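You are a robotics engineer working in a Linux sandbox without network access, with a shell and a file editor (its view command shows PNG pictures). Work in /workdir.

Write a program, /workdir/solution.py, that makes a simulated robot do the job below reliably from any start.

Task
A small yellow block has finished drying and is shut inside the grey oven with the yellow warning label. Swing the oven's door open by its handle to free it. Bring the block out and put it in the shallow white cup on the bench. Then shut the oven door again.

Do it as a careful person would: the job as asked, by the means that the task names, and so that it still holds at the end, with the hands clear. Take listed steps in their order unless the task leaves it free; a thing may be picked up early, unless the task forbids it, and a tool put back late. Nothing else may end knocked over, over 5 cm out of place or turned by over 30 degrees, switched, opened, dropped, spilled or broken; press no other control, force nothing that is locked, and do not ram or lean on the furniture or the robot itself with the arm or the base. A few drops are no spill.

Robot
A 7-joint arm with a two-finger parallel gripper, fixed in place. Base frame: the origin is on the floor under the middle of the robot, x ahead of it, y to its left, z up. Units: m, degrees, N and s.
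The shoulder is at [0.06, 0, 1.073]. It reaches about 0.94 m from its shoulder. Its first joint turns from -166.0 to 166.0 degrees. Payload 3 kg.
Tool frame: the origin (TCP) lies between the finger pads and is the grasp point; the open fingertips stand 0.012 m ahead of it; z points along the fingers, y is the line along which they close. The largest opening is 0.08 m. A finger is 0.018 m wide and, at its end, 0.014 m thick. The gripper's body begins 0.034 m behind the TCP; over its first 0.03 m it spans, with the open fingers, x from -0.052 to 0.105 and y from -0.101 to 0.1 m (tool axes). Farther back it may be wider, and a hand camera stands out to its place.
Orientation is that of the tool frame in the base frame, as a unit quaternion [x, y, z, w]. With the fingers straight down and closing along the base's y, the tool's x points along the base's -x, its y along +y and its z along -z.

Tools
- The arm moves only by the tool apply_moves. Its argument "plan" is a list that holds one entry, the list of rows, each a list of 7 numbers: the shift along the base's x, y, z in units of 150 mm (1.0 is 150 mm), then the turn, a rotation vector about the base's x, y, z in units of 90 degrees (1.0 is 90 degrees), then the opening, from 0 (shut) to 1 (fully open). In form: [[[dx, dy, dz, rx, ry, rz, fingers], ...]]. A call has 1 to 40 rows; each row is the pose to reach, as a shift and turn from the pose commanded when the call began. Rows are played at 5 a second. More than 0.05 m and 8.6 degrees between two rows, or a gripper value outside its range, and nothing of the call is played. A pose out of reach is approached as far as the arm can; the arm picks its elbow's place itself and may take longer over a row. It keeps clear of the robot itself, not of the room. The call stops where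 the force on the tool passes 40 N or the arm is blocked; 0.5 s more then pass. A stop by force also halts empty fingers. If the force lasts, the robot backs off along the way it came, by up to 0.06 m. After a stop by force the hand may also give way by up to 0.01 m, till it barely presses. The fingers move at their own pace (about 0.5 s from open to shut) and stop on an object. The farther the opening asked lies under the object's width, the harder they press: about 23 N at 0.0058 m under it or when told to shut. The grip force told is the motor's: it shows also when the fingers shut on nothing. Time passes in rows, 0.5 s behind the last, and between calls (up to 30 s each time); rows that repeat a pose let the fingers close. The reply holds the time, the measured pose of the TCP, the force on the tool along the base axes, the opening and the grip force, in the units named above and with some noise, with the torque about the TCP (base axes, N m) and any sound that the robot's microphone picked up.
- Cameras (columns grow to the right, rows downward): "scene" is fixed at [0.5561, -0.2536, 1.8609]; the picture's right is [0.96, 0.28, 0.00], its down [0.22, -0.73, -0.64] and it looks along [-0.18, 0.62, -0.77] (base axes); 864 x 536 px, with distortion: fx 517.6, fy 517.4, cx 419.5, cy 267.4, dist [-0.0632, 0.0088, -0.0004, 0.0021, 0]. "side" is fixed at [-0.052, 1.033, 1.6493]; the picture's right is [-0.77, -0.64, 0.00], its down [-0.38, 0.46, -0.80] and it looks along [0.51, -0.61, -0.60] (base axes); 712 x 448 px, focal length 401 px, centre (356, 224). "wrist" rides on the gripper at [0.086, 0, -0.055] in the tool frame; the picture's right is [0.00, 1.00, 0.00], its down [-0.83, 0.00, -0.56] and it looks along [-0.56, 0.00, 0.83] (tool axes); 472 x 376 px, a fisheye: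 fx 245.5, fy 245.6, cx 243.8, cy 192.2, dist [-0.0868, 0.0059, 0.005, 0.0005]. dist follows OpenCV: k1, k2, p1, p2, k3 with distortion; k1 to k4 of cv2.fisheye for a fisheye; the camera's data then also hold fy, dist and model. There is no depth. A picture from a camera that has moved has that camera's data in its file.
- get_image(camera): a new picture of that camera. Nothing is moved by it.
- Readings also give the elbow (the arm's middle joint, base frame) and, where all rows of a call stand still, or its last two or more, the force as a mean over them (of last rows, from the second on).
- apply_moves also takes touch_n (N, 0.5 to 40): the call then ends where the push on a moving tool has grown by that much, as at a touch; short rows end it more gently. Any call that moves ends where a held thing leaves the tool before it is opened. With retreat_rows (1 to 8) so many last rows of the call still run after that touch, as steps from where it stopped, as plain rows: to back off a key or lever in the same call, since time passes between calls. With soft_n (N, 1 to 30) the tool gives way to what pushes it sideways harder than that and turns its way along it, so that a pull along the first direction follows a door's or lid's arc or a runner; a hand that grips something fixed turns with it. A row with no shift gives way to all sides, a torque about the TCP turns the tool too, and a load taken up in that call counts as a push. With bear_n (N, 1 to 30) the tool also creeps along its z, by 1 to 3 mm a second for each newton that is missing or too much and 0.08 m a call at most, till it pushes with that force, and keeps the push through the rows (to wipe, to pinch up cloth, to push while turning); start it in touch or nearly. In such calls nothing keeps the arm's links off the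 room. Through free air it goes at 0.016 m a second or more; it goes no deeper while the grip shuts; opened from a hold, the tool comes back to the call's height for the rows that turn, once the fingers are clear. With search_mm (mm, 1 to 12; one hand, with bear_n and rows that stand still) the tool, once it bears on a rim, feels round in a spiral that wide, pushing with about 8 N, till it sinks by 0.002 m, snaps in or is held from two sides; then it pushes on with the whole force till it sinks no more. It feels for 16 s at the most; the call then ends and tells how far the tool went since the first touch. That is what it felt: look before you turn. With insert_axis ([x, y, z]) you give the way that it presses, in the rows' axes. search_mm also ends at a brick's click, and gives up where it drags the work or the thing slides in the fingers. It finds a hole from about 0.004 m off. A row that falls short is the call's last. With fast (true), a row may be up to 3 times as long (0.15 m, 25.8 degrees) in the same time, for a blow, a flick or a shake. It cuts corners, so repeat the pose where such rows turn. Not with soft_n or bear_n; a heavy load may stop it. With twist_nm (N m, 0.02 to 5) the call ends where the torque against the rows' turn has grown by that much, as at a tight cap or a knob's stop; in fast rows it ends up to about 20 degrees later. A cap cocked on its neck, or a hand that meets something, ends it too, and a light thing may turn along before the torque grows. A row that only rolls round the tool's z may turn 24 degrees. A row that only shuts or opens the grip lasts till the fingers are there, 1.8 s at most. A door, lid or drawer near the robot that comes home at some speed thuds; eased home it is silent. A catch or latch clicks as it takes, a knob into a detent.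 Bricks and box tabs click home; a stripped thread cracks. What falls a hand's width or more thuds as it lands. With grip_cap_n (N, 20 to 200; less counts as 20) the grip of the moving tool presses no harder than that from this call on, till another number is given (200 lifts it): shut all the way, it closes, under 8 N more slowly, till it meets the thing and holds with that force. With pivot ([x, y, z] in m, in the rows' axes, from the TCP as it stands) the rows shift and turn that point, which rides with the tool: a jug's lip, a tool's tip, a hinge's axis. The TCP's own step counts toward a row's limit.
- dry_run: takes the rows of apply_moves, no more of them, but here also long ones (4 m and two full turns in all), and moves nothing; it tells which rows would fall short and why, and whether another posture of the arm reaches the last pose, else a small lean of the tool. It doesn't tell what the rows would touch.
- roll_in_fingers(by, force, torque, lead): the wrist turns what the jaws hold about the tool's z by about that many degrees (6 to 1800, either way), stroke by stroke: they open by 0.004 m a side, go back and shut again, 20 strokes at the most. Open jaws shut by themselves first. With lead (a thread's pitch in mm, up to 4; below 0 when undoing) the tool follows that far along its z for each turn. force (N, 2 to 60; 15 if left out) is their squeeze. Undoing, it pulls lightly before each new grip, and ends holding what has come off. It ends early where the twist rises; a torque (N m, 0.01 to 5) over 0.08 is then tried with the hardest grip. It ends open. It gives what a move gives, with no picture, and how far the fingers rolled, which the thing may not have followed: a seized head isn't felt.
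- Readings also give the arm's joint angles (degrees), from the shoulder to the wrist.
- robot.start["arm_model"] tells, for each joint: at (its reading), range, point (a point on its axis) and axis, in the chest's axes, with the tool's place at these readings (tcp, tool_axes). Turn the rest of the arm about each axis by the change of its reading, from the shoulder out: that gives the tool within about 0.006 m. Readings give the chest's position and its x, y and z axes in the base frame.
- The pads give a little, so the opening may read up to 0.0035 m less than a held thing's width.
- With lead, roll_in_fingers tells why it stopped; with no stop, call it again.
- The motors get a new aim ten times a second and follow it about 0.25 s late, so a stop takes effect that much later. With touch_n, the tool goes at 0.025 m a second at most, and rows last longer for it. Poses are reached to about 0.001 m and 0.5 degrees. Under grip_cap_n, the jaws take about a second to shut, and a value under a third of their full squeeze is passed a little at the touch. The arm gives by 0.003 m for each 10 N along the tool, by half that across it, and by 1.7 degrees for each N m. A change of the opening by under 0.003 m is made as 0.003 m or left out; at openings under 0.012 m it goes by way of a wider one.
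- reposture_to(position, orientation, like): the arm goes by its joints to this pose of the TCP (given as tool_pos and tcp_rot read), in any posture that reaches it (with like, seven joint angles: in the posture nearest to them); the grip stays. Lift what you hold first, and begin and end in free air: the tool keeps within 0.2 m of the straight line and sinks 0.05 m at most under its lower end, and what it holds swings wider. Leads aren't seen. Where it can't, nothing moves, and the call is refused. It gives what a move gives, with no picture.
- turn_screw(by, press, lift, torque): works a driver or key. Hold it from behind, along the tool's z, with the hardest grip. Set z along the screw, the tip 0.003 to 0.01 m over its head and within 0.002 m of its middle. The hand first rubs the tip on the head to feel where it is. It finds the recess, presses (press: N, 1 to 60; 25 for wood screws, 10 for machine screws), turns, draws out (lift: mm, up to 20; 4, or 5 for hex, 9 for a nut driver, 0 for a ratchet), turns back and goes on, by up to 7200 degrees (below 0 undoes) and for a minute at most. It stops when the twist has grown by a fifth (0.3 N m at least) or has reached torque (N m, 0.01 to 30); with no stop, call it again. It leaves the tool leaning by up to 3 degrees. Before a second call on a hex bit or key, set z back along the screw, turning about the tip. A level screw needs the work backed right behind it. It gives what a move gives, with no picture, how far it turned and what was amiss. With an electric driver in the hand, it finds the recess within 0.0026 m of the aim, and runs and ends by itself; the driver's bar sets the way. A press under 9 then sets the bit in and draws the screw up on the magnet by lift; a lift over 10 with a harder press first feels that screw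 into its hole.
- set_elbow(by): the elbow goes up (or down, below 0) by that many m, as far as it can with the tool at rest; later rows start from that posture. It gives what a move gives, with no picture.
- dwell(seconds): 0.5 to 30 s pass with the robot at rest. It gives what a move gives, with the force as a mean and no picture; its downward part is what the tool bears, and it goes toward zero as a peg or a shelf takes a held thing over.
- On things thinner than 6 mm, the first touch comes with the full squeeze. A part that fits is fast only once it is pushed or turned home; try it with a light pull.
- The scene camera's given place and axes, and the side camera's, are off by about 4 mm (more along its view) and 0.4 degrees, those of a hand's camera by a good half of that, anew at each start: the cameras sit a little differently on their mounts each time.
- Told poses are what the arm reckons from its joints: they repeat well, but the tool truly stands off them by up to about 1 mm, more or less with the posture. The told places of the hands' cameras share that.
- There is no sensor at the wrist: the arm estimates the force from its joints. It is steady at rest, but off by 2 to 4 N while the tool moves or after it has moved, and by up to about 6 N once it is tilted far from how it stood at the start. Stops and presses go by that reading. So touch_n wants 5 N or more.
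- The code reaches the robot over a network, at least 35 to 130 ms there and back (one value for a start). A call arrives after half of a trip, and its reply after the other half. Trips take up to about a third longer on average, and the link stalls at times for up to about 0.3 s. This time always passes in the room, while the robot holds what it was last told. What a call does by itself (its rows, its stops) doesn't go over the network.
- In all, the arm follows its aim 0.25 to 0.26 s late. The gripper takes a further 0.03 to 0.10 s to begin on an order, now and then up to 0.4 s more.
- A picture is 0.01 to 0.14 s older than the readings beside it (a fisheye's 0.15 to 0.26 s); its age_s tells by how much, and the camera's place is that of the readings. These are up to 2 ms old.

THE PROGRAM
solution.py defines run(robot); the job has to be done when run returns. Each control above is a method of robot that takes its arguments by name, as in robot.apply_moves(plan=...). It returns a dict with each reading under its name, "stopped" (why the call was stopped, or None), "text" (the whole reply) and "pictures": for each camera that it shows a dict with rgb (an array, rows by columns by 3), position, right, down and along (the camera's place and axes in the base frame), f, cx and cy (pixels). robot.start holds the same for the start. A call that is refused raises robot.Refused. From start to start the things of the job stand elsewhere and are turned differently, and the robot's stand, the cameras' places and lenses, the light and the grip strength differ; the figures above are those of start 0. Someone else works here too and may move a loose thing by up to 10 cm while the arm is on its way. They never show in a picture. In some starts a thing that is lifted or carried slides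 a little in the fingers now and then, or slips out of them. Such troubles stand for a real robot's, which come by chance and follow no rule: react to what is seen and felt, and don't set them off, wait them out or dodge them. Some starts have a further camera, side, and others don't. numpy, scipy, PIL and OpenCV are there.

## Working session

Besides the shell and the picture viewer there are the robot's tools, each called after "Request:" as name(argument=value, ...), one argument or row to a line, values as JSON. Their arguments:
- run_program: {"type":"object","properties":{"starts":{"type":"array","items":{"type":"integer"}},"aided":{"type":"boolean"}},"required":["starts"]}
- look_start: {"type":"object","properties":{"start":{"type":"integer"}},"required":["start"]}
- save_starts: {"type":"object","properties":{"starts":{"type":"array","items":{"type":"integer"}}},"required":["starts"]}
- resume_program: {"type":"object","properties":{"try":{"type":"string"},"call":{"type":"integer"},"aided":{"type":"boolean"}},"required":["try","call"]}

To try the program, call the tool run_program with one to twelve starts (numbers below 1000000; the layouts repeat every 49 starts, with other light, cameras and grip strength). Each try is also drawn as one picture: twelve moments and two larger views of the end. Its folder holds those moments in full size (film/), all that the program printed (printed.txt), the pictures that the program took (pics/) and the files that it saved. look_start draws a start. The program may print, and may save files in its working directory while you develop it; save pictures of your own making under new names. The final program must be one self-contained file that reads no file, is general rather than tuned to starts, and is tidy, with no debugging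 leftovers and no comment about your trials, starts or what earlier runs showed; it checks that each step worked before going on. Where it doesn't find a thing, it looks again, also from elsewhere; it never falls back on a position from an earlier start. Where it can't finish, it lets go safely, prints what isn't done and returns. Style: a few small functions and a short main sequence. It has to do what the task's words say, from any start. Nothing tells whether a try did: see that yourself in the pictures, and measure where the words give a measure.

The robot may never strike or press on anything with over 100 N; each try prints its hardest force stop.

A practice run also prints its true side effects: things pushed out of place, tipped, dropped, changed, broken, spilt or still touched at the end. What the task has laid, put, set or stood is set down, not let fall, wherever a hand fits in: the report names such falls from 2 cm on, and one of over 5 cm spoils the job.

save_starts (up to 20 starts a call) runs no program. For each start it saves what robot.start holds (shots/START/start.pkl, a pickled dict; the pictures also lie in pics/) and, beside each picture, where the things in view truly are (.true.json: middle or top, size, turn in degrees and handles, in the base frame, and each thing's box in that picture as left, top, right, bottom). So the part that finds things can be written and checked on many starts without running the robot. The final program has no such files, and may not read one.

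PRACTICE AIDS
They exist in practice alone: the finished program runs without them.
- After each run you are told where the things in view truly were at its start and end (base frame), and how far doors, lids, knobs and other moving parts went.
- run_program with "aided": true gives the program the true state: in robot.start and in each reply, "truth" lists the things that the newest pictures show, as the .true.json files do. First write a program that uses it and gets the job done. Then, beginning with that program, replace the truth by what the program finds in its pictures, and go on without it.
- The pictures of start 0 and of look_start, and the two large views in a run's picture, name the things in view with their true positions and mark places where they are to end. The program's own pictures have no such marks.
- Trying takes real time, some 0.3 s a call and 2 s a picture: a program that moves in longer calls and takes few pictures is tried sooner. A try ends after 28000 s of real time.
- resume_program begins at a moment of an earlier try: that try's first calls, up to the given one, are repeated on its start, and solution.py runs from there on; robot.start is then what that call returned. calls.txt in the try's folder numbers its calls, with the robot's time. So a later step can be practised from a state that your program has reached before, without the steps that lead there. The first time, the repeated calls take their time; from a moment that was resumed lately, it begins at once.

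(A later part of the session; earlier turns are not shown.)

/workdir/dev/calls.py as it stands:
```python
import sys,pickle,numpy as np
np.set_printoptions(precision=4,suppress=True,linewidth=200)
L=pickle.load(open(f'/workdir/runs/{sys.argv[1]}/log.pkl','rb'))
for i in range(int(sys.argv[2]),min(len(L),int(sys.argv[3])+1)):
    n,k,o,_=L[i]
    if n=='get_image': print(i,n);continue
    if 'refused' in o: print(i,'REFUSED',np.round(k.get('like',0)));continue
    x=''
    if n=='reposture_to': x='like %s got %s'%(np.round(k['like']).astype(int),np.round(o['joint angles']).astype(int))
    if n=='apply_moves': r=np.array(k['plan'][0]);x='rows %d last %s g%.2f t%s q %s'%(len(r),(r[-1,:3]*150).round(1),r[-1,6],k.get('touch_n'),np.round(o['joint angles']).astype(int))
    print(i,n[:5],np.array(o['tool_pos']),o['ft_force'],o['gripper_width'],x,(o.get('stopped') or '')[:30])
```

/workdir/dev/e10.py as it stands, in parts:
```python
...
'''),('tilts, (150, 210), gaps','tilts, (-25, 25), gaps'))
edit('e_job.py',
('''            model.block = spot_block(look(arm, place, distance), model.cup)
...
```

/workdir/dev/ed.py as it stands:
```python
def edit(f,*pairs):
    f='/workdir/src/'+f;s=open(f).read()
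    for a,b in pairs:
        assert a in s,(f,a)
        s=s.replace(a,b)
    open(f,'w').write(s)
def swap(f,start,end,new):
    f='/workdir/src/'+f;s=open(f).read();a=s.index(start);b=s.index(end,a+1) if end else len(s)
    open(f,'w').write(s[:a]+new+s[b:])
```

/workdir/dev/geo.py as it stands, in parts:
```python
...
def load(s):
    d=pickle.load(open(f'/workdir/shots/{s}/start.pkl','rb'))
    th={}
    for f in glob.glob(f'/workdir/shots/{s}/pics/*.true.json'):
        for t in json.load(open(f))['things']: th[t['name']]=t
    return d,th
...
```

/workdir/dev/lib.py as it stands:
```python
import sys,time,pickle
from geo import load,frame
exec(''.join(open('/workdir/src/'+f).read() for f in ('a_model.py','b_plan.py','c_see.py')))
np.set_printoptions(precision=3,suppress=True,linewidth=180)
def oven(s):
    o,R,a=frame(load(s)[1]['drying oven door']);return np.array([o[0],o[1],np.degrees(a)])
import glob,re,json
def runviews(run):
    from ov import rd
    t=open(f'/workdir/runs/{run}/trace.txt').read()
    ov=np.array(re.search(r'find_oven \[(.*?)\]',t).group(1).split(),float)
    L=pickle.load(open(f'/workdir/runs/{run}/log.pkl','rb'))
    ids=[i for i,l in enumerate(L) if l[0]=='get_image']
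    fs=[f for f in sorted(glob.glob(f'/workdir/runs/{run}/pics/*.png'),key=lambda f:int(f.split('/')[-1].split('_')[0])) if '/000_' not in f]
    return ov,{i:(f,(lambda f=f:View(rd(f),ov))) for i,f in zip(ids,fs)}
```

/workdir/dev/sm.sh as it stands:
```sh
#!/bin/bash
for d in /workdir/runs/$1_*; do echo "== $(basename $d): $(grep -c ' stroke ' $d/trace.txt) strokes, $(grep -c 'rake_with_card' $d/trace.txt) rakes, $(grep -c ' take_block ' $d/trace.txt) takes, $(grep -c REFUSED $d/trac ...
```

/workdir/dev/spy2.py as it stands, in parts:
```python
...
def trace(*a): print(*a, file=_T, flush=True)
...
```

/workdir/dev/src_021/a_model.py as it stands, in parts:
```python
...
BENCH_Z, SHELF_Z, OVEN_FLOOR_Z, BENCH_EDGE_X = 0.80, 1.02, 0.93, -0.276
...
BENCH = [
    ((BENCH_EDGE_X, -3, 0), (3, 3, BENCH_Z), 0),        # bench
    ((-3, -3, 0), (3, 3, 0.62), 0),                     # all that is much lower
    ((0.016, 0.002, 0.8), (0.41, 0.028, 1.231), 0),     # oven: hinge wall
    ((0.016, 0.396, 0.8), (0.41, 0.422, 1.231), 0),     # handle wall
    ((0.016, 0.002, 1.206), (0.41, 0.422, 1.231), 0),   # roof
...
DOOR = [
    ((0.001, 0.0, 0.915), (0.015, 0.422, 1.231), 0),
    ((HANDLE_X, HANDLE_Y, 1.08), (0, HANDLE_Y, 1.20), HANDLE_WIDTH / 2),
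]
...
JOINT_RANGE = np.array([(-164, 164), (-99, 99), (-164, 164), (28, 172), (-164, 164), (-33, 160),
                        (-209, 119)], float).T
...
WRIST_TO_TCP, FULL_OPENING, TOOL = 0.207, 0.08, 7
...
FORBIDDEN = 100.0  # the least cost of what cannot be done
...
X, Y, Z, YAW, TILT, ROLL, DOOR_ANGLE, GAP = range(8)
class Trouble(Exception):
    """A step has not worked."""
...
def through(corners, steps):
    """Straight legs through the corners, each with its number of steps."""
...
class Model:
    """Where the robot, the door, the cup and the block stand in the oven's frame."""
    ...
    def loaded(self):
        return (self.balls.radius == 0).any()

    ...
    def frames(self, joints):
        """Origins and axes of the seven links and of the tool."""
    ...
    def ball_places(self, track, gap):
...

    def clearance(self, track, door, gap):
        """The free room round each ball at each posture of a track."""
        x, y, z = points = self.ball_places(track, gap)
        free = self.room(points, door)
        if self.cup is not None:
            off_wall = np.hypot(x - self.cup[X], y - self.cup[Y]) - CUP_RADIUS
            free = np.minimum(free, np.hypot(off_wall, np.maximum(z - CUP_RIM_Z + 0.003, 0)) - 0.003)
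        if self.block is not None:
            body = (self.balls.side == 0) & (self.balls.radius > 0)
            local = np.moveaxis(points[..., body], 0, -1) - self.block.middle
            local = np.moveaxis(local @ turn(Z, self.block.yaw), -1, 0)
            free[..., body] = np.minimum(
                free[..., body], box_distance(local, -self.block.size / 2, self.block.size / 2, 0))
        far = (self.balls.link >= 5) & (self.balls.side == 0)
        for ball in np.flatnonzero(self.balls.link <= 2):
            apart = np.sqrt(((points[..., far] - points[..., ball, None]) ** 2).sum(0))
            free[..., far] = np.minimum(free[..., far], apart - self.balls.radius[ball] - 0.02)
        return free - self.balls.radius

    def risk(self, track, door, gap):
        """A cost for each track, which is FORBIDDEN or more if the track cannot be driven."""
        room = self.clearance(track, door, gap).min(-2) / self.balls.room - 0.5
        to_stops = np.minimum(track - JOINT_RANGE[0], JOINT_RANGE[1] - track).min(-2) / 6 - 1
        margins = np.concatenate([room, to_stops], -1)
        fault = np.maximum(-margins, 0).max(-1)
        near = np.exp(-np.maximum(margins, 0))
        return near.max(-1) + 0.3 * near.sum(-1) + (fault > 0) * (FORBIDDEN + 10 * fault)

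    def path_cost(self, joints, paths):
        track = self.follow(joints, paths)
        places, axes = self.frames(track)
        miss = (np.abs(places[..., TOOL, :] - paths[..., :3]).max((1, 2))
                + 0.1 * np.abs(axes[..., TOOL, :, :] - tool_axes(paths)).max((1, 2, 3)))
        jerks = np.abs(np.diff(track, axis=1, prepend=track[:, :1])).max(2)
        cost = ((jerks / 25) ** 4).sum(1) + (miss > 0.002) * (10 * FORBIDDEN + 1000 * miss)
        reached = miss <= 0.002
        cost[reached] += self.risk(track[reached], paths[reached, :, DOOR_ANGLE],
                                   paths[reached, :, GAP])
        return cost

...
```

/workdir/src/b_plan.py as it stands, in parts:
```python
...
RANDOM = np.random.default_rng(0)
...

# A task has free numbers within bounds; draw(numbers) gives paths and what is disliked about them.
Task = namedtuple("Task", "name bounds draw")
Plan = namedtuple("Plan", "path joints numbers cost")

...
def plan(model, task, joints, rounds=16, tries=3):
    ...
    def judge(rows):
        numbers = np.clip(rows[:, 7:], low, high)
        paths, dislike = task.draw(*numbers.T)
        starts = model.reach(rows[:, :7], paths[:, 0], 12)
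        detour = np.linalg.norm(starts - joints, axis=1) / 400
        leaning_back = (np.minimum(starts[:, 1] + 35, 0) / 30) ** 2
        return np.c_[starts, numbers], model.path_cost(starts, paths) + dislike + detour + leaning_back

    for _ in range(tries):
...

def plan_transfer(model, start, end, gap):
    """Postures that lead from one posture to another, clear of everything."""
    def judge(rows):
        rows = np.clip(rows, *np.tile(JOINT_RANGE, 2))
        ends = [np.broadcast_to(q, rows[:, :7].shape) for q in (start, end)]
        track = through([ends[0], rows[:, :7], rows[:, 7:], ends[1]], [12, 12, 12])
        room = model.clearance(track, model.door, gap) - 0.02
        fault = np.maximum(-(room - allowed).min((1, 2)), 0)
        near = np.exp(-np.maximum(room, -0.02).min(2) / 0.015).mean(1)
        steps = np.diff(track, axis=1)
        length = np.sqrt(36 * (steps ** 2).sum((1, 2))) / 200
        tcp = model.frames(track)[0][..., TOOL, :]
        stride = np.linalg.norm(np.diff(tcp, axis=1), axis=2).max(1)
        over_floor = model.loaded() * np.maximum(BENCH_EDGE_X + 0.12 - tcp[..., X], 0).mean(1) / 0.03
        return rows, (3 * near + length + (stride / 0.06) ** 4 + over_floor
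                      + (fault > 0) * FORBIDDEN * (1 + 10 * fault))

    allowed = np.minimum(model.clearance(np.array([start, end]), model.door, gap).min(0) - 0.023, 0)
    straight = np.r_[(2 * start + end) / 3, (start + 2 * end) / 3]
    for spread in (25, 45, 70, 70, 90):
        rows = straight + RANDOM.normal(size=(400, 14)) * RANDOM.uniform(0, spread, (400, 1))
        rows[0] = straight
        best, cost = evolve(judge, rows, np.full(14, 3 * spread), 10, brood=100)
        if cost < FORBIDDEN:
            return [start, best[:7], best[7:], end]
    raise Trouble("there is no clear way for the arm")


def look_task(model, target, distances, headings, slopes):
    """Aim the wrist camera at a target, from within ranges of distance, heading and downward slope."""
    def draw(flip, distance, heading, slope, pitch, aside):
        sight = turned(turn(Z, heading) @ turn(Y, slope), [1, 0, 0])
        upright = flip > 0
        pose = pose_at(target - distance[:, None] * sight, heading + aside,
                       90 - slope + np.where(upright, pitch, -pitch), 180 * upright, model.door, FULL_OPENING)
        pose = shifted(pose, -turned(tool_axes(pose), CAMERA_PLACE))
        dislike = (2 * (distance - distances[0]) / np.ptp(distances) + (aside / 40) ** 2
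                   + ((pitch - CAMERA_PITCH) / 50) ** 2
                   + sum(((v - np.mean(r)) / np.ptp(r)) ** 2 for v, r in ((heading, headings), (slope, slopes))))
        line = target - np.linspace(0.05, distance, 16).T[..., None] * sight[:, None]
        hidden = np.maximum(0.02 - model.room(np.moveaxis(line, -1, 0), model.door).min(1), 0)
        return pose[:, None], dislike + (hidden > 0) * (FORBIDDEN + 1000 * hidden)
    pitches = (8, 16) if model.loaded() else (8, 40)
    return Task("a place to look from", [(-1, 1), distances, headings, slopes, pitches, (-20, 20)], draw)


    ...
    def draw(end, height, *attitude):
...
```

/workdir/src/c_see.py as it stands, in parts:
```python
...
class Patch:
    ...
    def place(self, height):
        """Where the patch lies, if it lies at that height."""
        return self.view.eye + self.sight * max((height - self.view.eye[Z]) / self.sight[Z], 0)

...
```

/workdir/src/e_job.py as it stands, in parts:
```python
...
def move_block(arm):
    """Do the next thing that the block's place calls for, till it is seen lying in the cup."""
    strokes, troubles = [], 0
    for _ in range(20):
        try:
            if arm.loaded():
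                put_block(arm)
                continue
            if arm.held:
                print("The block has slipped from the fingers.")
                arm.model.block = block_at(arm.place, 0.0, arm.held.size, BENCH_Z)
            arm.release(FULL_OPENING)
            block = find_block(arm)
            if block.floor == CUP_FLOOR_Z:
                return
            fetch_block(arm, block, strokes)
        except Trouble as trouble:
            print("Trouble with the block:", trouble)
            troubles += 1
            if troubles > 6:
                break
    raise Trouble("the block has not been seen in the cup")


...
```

View /workdir/runs/024_start60/film.png

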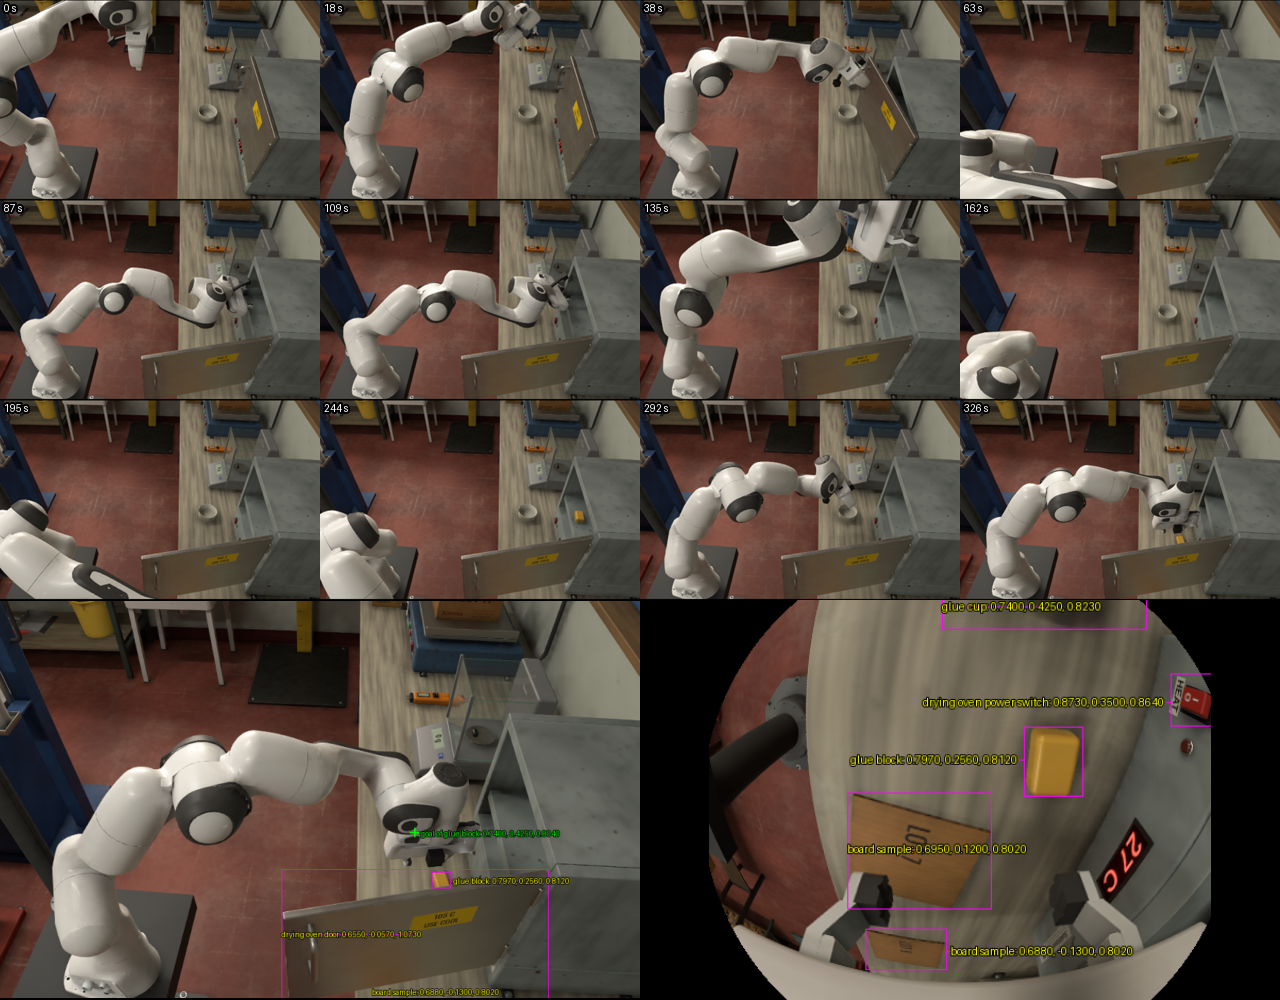

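```bash
cd /workdir; python3 dev/calls.py 024_start60 38 54;  python3 dev/calls.py 024_start60 86 106; grep "a place to look" runs/024_start60/trace.txt | sed -n 5,8p | sed 's/np.float64//g' | cut -c1-170; cd dev; cat > c17.py <<'E'
from lib import *
run=sys.argv[1];a=int(sys.argv[2]);ov,V=runviews(run)
L=pickle.load(open(f'/workdir/runs/{run}/log.pkl','rb'))
m=Model(np.array([.06,0,1.073]));m.oven=ov;m.bench_boxes,m.door_boxes=BENCH,DOOR;m.door=float(sys.argv[3])
q0=np.array([l for l in L[:a] if 'joint angles' in l[2]][-1][2]['joint angles']);q1=np.array(L[a][1]['like']);q2=np.array(L[a][2]['joint angles'])
for q in (q1,q2):
    tr=through([q0,q],[8]);c=m.clearance(tr,m.door,0.08)
    P=m.ball_places(tr,0.08)
    for t,cc,p in zip(tr,c,np.moveaxis(P,0,-1)): k=cc.argmin();print(t.round(),m.frames(t)[0][TOOL],'clr %.0f'%(cc[k]*1000),m.balls.link[k],m.balls.place[k],m.balls.side[k],p[k])
    print()
print(L[a][2]['text'][:600])
E
python3 c17.py 024_start60 43 105
```

```text
38 get_image
39 repos [0.8111 0.2758 1.0776] [-3.1, -3.0, 2.5] 0.08 like [ 61  44 -58  91 -70  -1 -59] got [ 60  44 -57  90 -72  -1 -57] 
40 repos [0.8066 0.1998 1.0854] [-3.6, -1.6, 1.3] 0.08 like [ 62  39 -60  97 -73   8 -75] got [ 60  38 -57  97 -75   9 -74] 
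41 repos [0.8855 0.3214 1.0496] [-3.8, -2.2, 1.3] 0.08 like [ 43  59 -46  63 -64  -5 -77] got [ 43  58 -46  63 -65  -5 -76] 
42 get_image
43 repos [0.8821 0.3324 1.0515] [-3.7, -5.2, 2.4] 0.0741 like [ 52  47 -20  52 -31 -13 -63] got [ 43  58 -45  63 -64  -5 -74] the force on the tool passed i
44 repos [0.8795 0.3355 1.055 ] [-1.7, -1.8, -0.3] 0.069 like [ 73  54 -53  65 -68  -4 -84] got [ 44  57 -44  64 -65   0 -77] the force on the tool passed i
45 repos [0.8774 0.3391 1.0552] [-11.9, -8.6, 4.1] 0.0631 like [ 70  62 -50  70 -56   4 -78] got [ 46  57 -45  65 -64   2 -76] the force on the tool passed i
46 repos [0.8611 0.3475 1.0578] [-5.5, 1.2, 2.1] 0.0595 like [ 61  28 -28  99 -64  -8 -80] got [ 47  53 -42  70 -64   2 -78] the force on the tool passed i
47 repos [0.5136 0.6879 1.1133] [-2.9, -1.1, 3.0] 0.0595 like [ 78  41 -39  86 -49 -20 -64] got [ 78  41 -40  86 -51 -20 -62] 
48 repos [0.5228 0.6484 1.1213] [-0.9, -1.5, 3.1] 0.0595 like [ 75  38 -41  83 -78 -23 -69] got [ 74  38 -40  83 -77 -23 -70] 
49 repos [0.5543 0.5773 1.1236] [-1.2, -1.4, 2.8] 0.0595 like [  72   35  -43   80 -106  -26  -73] got [  71   34  -41   81 -106  -26  -75] 
50 repos [0.7397 0.492  1.0969] [-1.9, -1.8, 3.1] 0.0595 like [ 52  46 -38  69 -87 -16 -79] got [ 53  47 -39  69 -87 -17 -78] 
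51 repos [0.8712 0.3541 1.057 ] [-6.3, -1.4, 2.1] 0.0597 like [ 33  58 -32  58 -68  -5 -85] got [ 36  55 -31  60 -74  -6 -83] the force on the tool passed i
52 repos [0.7773 0.3931 1.1547] [-2.5, -0.6, 1.7] 0.0595 like [ 55  39 -46  78 -84 -12 -57] got [ 54  38 -44  79 -82 -11 -60] 
53 repos [0.6804 0.3698 1.2088] [-3.4, -1.5, 2.0] 0.0595 like [ 74  23 -62  96 -94 -18 -32] got [ 73  22 -60  97 -93 -17 -33] 
54 repos [0.7188 0.3552 1.1208] [-2.6, -2.2, 3.8] 0.0595 like [ 46  25 -32  94 -95 -13 -65] got [ 45  25 -30  94 -96 -12 -65] 
86 repos [ 0.4783 -0.3423  0.8369] [-4.4, -0.5, 2.9] 0.0304 like [-109   56   50  124   64   53   71] got [-110   56   50  124   63   52   72] 
87 repos [ 0.4906 -0.2862  0.8018] [-4.3, -0.8, 2.9] 0.0304 like [-111   63   51  132   88   46   89] got [-110   62   50  132   89   47   89] 
88 apply [ 0.549  -0.2733  0.8023] [-4.2, -0.6, 3.4] 0.0304 rows 4 last [58.6 12.6  0.2] g0.38 t12 q [-102   66   52  126   95   44   87] 
89 apply [ 0.5489 -0.2734  0.8023] [-4.3, -0.6, 3.4] 0.0032 rows 3 last [0. 0. 0.] g0.00 tNone q [-102   66   52  126   95   44   87] 
90 apply [ 0.5489 -0.2733  0.8616] [-3.4, -1.0, 2.1] 0.0032 rows 6 last [ 0.3 -0.2 59.7] g0.00 tNone q [-107   59   59  131   99   42   89] 
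91 repos [ 0.5921 -0.313   0.9662] [-2.3, -2.0, 1.0] 0.0032 like [-101   41   62  121   71   44   84] got [-101   41   61  121   71   45   83] 
92 repos [ 0.6368 -0.3019  1.091 ] [-2.0, -2.3, 2.7] 0.0032 like [-95  23  64 111  42  46  78] got [-92  21  60 111  45  48  77] 
93 repos [ 0.6757 -0.243   1.2379] [-2.8, -1.9, 1.4] 0.0032 like [-89   6  67 101  14  49  73] got [-82   4  60 102  16  49  72] 
94 repos [ 0.6999 -0.2044  1.2961] [-3.0, -1.6, 2.2] 0.0032 like [-80  -4  62 105 -10  32  44] got [-76  -4  58 105 -11  33  45] 
95 repos [ 0.7134 -0.1013  1.3676] [-4.7, -0.9, 1.5] 0.0032 like [-72 -13  57 109 -33  16  15] got [-71 -13  57 109 -34  17  16] 
96 repos [0.6905 0.0437 1.4013] [-5.1, -1.9, 2.3] 0.0032 like [-63 -23  53 113 -57   0 -13] got [-62 -23  52 113 -57   0 -13] 
97 repos [0.7034 0.0788 1.3065] [-4.7, -0.8, 2.0] 0.0032 like [-45 -11  45 114 -84   9 -25] got [-42 -10  43 114 -84  10 -25] 
98 repos [0.7146 0.1377 1.1938] [-3.5, -1.8, 1.4] 0.0032 like [ -27    1   38  115 -112   18  -36] got [ -30    1   41  115 -112   18  -36] 
99 repos [0.7077 0.2293 1.0735] [-3.8, -1.4, 3.5] 0.0032 like [  -9   13   30  115 -139   27  -47] got [  -8   13   29  116 -139   27  -48] 
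100 apply [0.8884 0.3395 1.0732] [-3.8, -1.7, 1.6] 0.0032 rows 21 last [180.4 110.7  -0.3] g0.00 t15 q [   7   53   25   60 -112   24  -89] 
101 apply [0.8035 0.23   1.0621] [-2.8, -1.0, 5.1] 0.0032 rows 20 last [ -84.3 -110.2  -12.3] g0.00 tNone q [  -5   30   25   95 -139   24  -55] 
102 apply [0.804  0.2294 1.0717] [-4.1, -1.7, 1.9] 0.0032 rows 2 last [ 0.   0.  11.1] g0.00 tNone q [  -5   29   24   94 -136   22  -57] 
103 apply [0.7079 0.2292 1.0735] [-3.2, 0.0, 3.0] 0.0032 rows 5 last [-96.2  -0.    1.5] g0.00 tNone q [  -6   13   26  115 -139   26  -46] 
104 repos [0.7135 0.1761 1.1592] [-4.3, -1.4, 5.6] 0.0 like [ -22   -1   34  115 -107   22  -36] got [  -9    5   24  115 -120   23  -40] the held thing left the tool; 
105 apply [0.7144 0.1782 1.1542] [-3.9, -1.3, 2.2] 0.03 rows 3 last [0. 0. 0.] g0.38 tNone q [  -8    5   24  115 -120   23  -41] 
106 apply [0.6571 0.183  1.1714] [-2.7, -0.9, 2.3] 0.03 rows 7 last [-57.2   4.7  17.6] g0.38 tNone q [  -8   -6   24  124 -116   21  -41] 
34 plan ('a place to look from', ((0.4), [0.673, 0.3, -12.093, 44.506, 30.691, -3.055], [68, 46, -69, 91, -60, 7, -73])) 0.4s
38 plan ('a place to look from', ((0.5), [0.35, 0.187, 13.295, 37.202, 18.753, -7.576], [43, 59, -46, 63, -64, -5, -77])) 0.4s
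42 plan ('a place to look from', ((0.5), [-0.654, 0.26, -11.231, 71.866, 29.368, -1.915], [-35, 36, 10, 75, -9, 80, -11])) 0.4s
43 plan ('a place to look from', ((0.4), [0.052, 0.178, 15.339, 38.928, 19.663, -2.592], [31, 59, -31, 56, -69, -8, -87])) 0.4s
[ 43.  58. -46.  63. -65.  -5. -76.] [0.024 0.331 1.05 ] clr 9 7 [ 0.007 -0.012  0.01 ] -1.0 [0.031 0.384 1.054]
[ 44.  57. -42.  62. -61.  -6. -75.] [0.007 0.386 1.075] clr 5 7 [ 0.007 -0.003  0.01 ] -1.0 [0.012 0.429 1.086]
[ 45.  56. -39.  60. -57.  -7. -73.] [-0.014  0.437  1.104] clr 7 7 [0.007 0.003 0.01 ] 1.0 [0.006 0.398 1.094]
[ 46.  54. -36.  59. -52.  -8. -71.] [-0.039  0.484  1.136] clr 33 7 [0.007 0.012 0.01 ] 1.0 [-0.015  0.441  1.116]
[ 47.  53. -33.  58. -48.  -9. -70.] [-0.066  0.527  1.171] clr 83 7 [ 0.01   0.093 -0.043] 0.0 [-0.075  0.432  1.132]
[ 48.  52. -30.  56. -44. -10. -68.] [-0.096  0.565  1.208] clr 88 0 [ 0.    0.   -0.16] 0.0 [-0.801  0.009  0.913]
[ 49.  50. -27.  55. -39. -11. -66.] [-0.128  0.599  1.247] clr 88 0 [ 0.    0.   -0.16] 0.0 [-0.801  0.009  0.913]
[ 51.  49. -23.  53. -35. -12. -64.] [-0.161  0.627  1.288] clr 88 0 [ 0.    0.   -0.16] 0.0 [-0.801  0.009  0.913]
[ 52.  47. -20.  52. -31. -13. -63.] [-0.196  0.649  1.329] clr 88 0 [ 0.    0.   -0.16] 0.0 [-0.801  0.009  0.913]

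[ 43.  58. -46.  63. -65.  -5. -76.] [0.024 0.331 1.05 ] clr 9 7 [ 0.007 -0.012  0.01 ] -1.0 [0.031 0.384 1.054]
[ 43.  58. -45.  63. -65.  -5. -76.] [0.024 0.333 1.051] clr 7 7 [ 0.007 -0.012  0.01 ] -1.0 [0.03  0.386 1.054]
[ 43.  58. -45.  63. -65.  -5. -76.] [0.023 0.334 1.051] clr 6 7 [ 0.007 -0.012  0.01 ] -1.0 [0.03  0.387 1.055]
[ 43.  58. -45.  63. -65.  -5. -76.] [0.023 0.335 1.051] clr 5 7 [ 0.007 -0.012  0.01 ] -1.0 [0.03  0.388 1.056]
[ 43.  58. -45.  63. -65.  -5. -75.] [0.023 0.337 1.051] clr 4 7 [ 0.007 -0.012  0.01 ] -1.0 [0.029 0.389 1.057]
[ 43.  58. -45.  63. -65.  -5. -75.] [0.022 0.338 1.052] clr 2 7 [-0.007 -0.012  0.01 ] -1.0 [0.024 0.391 1.044]
[ 43.  58. -45.  63. -65.  -5. -75.] [0.022 0.339 1.052] clr 1 7 [-0.007 -0.012  0.01 ] -1.0 [0.024 0.392 1.045]
[ 43.  58. -45.  63. -65.  -5. -74.] [0.021 0.341 1.052] clr -1 7 [-0.007 -0.012  0.01 ] -1.0 [0.023 0.394 1.045]
[ 43.  58. -45.  63. -64.  -5. -74.] [0.021 0.342 1.053] clr -2 7 [-0.007 -0.012  0.01 ] -1.0 [0.023 0.395 1.046]

time: 87.1
tool_pos: [0.8821, 0.3324, 1.0515]
tcp_rot: [0.811, 0.021, 0.582, -0.052]
ft_force: [-3.7, -5.2, 2.4]
moment: [-0.03, 0.07, 0.25]
gripper_width: 0.0741
grasp_force: 0.0
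joint angles: [43.2, 58.5, -45.4, 63.0, -64.4, -5.0, -74.1]
elbow: [0.3188, 0.1623, 1.188]
chest position: [-0.0002, 0.0002, 1.073]
chest axes: [[1.0, 0.0002, 0.0], [-0.0002, 1.0, 0.0], [0.0, 0.0, 1.0]]
stops so far: 1, the hardest at 40 N
stopped: the force on the tool passed its limit at 40 N (the readings are from after the stop); the commanded pose is now the measured one
```

```bash
cd /workdir/dev; cat > e11.py <<'E'
from ed import *
edit('a_model.py',
('''    def clearance(self, track, door, gap):
        """The free room round each ball at each posture of a track."""
        x, y, z = points = self.ball_places(track, gap)
''','''    def clearance(self, points, door):
        """The free room round each ball, with the balls at these points."""
        x, y, z = points
'''),
('''    def risk(self, track, door, gap):''','''    def risk(self, track, door, gap, spare):'''),
('''        room = self.clearance(track, door, gap).min(-2) / self.balls.room - 0.5
''','''        room = (self.clearance(self.ball_places(track, gap), door).min(-2) - spare) / self.balls.room - 0.5
'''),
('def path_cost(self, joints, paths):','def path_cost(self, joints, paths, spare=0.0):'),
('''paths[reached, :, GAP])''','''paths[reached, :, GAP], spare)'''))
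edit('b_plan.py',
('''# A task has free numbers within bounds; draw(numbers) gives paths and what is disliked about them.
Task = namedtuple("Task", "name bounds draw")''','''# A task has free numbers within bounds; draw(numbers) gives paths and what is disliked about them.
# It may ask for spare room round the robot.
Task = namedtuple("Task", "name bounds draw spare", defaults=[0.0])'''),
('''        return np.c_[starts, numbers], model.path_cost(starts, paths) + dislike + detour + leaning_back
''','''        cost = model.path_cost(starts, paths, task.spare)
        return np.c_[starts, numbers], cost + dislike + detour + leaning_back
'''),
('pitches, (-20, 20)], draw)','pitches, (-20, 20)], draw, 0.02)'))
swap('b_plan.py','def plan_transfer','def look_task','''def plan_transfer(model, start, end, gap):
    """Postures that lead from one posture to another, clear of everything."""
    end_points = model.ball_places(np.array([start, end]), gap)
    end_room = model.clearance(end_points, model.door)

    def judge(rows, count=12):
        rows = np.clip(rows, *np.tile(JOINT_RANGE, 2))
        ends = [np.broadcast_to(q, rows[:, :7].shape) for q in (start, end)]
        track = through([ends[0], rows[:, :7], rows[:, 7:], ends[1]], [count] * 3)
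        points = model.ball_places(track, gap)
        room = model.clearance(points, model.door)
        from_ends = np.linalg.norm(points[..., None, :] - end_points[:, None, None], axis=0)
        wanted = np.minimum((end_room - 0.003 + 0.12 * from_ends).min(2), 0.02)
        fault = np.maximum(wanted - room, 0).max((1, 2))
        near = np.exp((0.02 - np.maximum(room, 0).min(2)) / 0.015).mean(1)
        length = np.sqrt(36 * (np.diff(track, axis=1) ** 2).sum((1, 2))) / 200
        tip = points[..., -1]
        stride = np.linalg.norm(np.diff(tip, axis=2), axis=0).max(1)
        over_floor = model.loaded() * np.maximum(BENCH_EDGE_X + 0.12 - points[X, ..., -8:].mean(2), 0).mean(1) / 0.03
        cost = 3 * near + length + (stride / 0.06) ** 4 + over_floor
        return rows, cost + (fault > (0.005 if count > 12 else 0)) * FORBIDDEN * (1 + 10 * fault)

    straight = np.r_[(2 * start + end) / 3, (start + 2 * end) / 3]
    for spread in (25, 45, 70, 25, 45, 70, 90):
        rows = straight + RANDOM.normal(size=(400, 14)) * RANDOM.uniform(0, spread, (400, 1))
        rows[0] = straight
        best, cost = evolve(judge, rows, np.full(14, 3 * spread), 10, brood=100)
        if max(cost, judge(best[None], count=240)[1][0]) < FORBIDDEN:
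            return [start, best[:7], best[7:], end]
    raise Trouble("there is no clear way for the arm")


''')
E
python3 e11.py; grep -n "clearance(" ../src/*.py; cat > c18.py <<'E'
# replay every transfer of some runs through the new planner
from lib import *
import re
part=int(sys.argv[1]);n=0;T=0
for run in ['024_start60','024_start74','024_start88','021_start6','024_start78','024_start73'][part::2]:
    ov,V=runviews(run);L=pickle.load(open(f'/workdir/runs/{run}/log.pkl','rb'))
    t=open(f'/workdir/runs/{run}/trace.txt').read()
    pulls=[int(x) for x in re.findall(r'(\d+) pull_handle',t)];op=float(re.search(r"believed (\d\d+\.\d)",t).group(1))
    m=Model(np.array([.06,0,1.073]));m.oven=ov;m.bench_boxes,m.door_boxes=BENCH,DOOR
    i=1;out=[]
    while i<len(L):
        if L[i][0]!='reposture_to': i+=1;continue
        j=i
        while j+1<len(L) and L[j+1][0]=='reposture_to': j+=1
        prev=[l[2] for l in L[:i] if 'joint angles' in l[2]][-1]
        m.door=op if pulls[0]<i and (len(pulls)<2 or i<pulls[1]) else 0.
        calls=[0];ev=evolve
        def evolve(*a,**k): calls[0]+=1;return ev(*a,**k)
        t0=time.time()
        try: plan_transfer(m,np.array(prev['joint angles']),np.array(L[j][1]['like']),prev['gripper_width']);out.append(str(calls[0]))
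        except Trouble: out.append('FAIL%d'%i)
        evolve=ev;T+=time.time()-t0;n+=1;i=j+1
    print(run,' '.join(out),flush=True)
print(T/n)
E
export OMP_NUM_THREADS=1; (python3 c18.py 0 > a0.txt & python3 c18.py 1 > a1.txt; wait); cat a0.txt a1.txt
```

```text
../src/a_model.py:256:    def clearance(self, points, door):
../src/a_model.py:277:        room = (self.clearance(self.ball_places(track, gap), door).min(-2) - spare) / self.balls.room - 0.5
../src/b_plan.py:53:    end_room = model.clearance(end_points, model.door)
../src/b_plan.py:60:        room = model.clearance(points, model.door)
024_start60 0 0 0 0 0 0 0 0 0 0 0 0 0 0 0 0 0 0 0 0 0 0
024_start88 0 0 0 0 0 0 0 0 0 0 0 0 0 0 0 0 0
024_start78 0 0 0 0 0 0 0 0 0 0 0 0 0 0 0 0 0 0 0 0 0 0 0 0 0
1.8901030868291855
024_start74 0 0 0 0 0 0 FAIL39 0 0 0 0 0 0 0 0 0 0 0 0 0 0 0 0 0 0 0 0 0 0 0 0 0 0 0 0
021_start6 0 0 0 0 0 0 0 0 0 0 0 0 0 0 0 0 0 0 0 0 0 0 0 0 0 0 0 0 0 0 0 0
024_start73 0 0 0 0 0 0 0 0 0 0 0 0 0 0 0 0 0
2.2576598042533513
```

```bash
cd /workdir/dev; cat > e12.py <<'E'
from ed import *
edit('a_model.py',
('''    def risk(self, track, door, gap, spare):''','''    def risk(self, track, door, gap):'''),
('''        room = (self.clearance(self.ball_places(track, gap), door).min(-2) - spare) / self.balls.room - 0.5
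''','''        free = self.clearance(self.ball_places(track, gap), door)
        room = free.min(-2) / self.balls.room - 0.5
'''),
('''        return near.max(-1) + 0.3 * near.sum(-1) + (fault > 0) * (FORBIDDEN + 10 * fault)
''','''        cramped_start = (np.clip(0.03 - free[:, 0].min(-1), 0, 0.03) / 0.01) ** 2
        return near.max(-1) + 0.3 * near.sum(-1) + cramped_start + (fault > 0) * (FORBIDDEN + 10 * fault)
'''),
('def path_cost(self, joints, paths, spare=0.0):','def path_cost(self, joints, paths):'),
('''paths[reached, :, GAP], spare)''','''paths[reached, :, GAP])'''))
edit('b_plan.py',
('''# It may ask for spare room round the robot.
Task = namedtuple("Task", "name bounds draw spare", defaults=[0.0])''','''Task = namedtuple("Task", "name bounds draw")'''),
('''        cost = model.path_cost(starts, paths, task.spare)
        return np.c_[starts, numbers], cost + dislike + detour + leaning_back
''','''        return np.c_[starts, numbers], model.path_cost(starts, paths) + dislike + detour + leaning_back
'''),
('pitches, (-20, 20)], draw, 0.02)','pitches, (-20, 20)], draw)'))
edit('e_job.py',('if troubles > 6:','if troubles > 8:'),('for _ in range(20):','for _ in range(24):'))
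E
python3 e12.py; cd ..; cat src/*.py dev/spy2.py > solution.py
```

```text
(no output)
```

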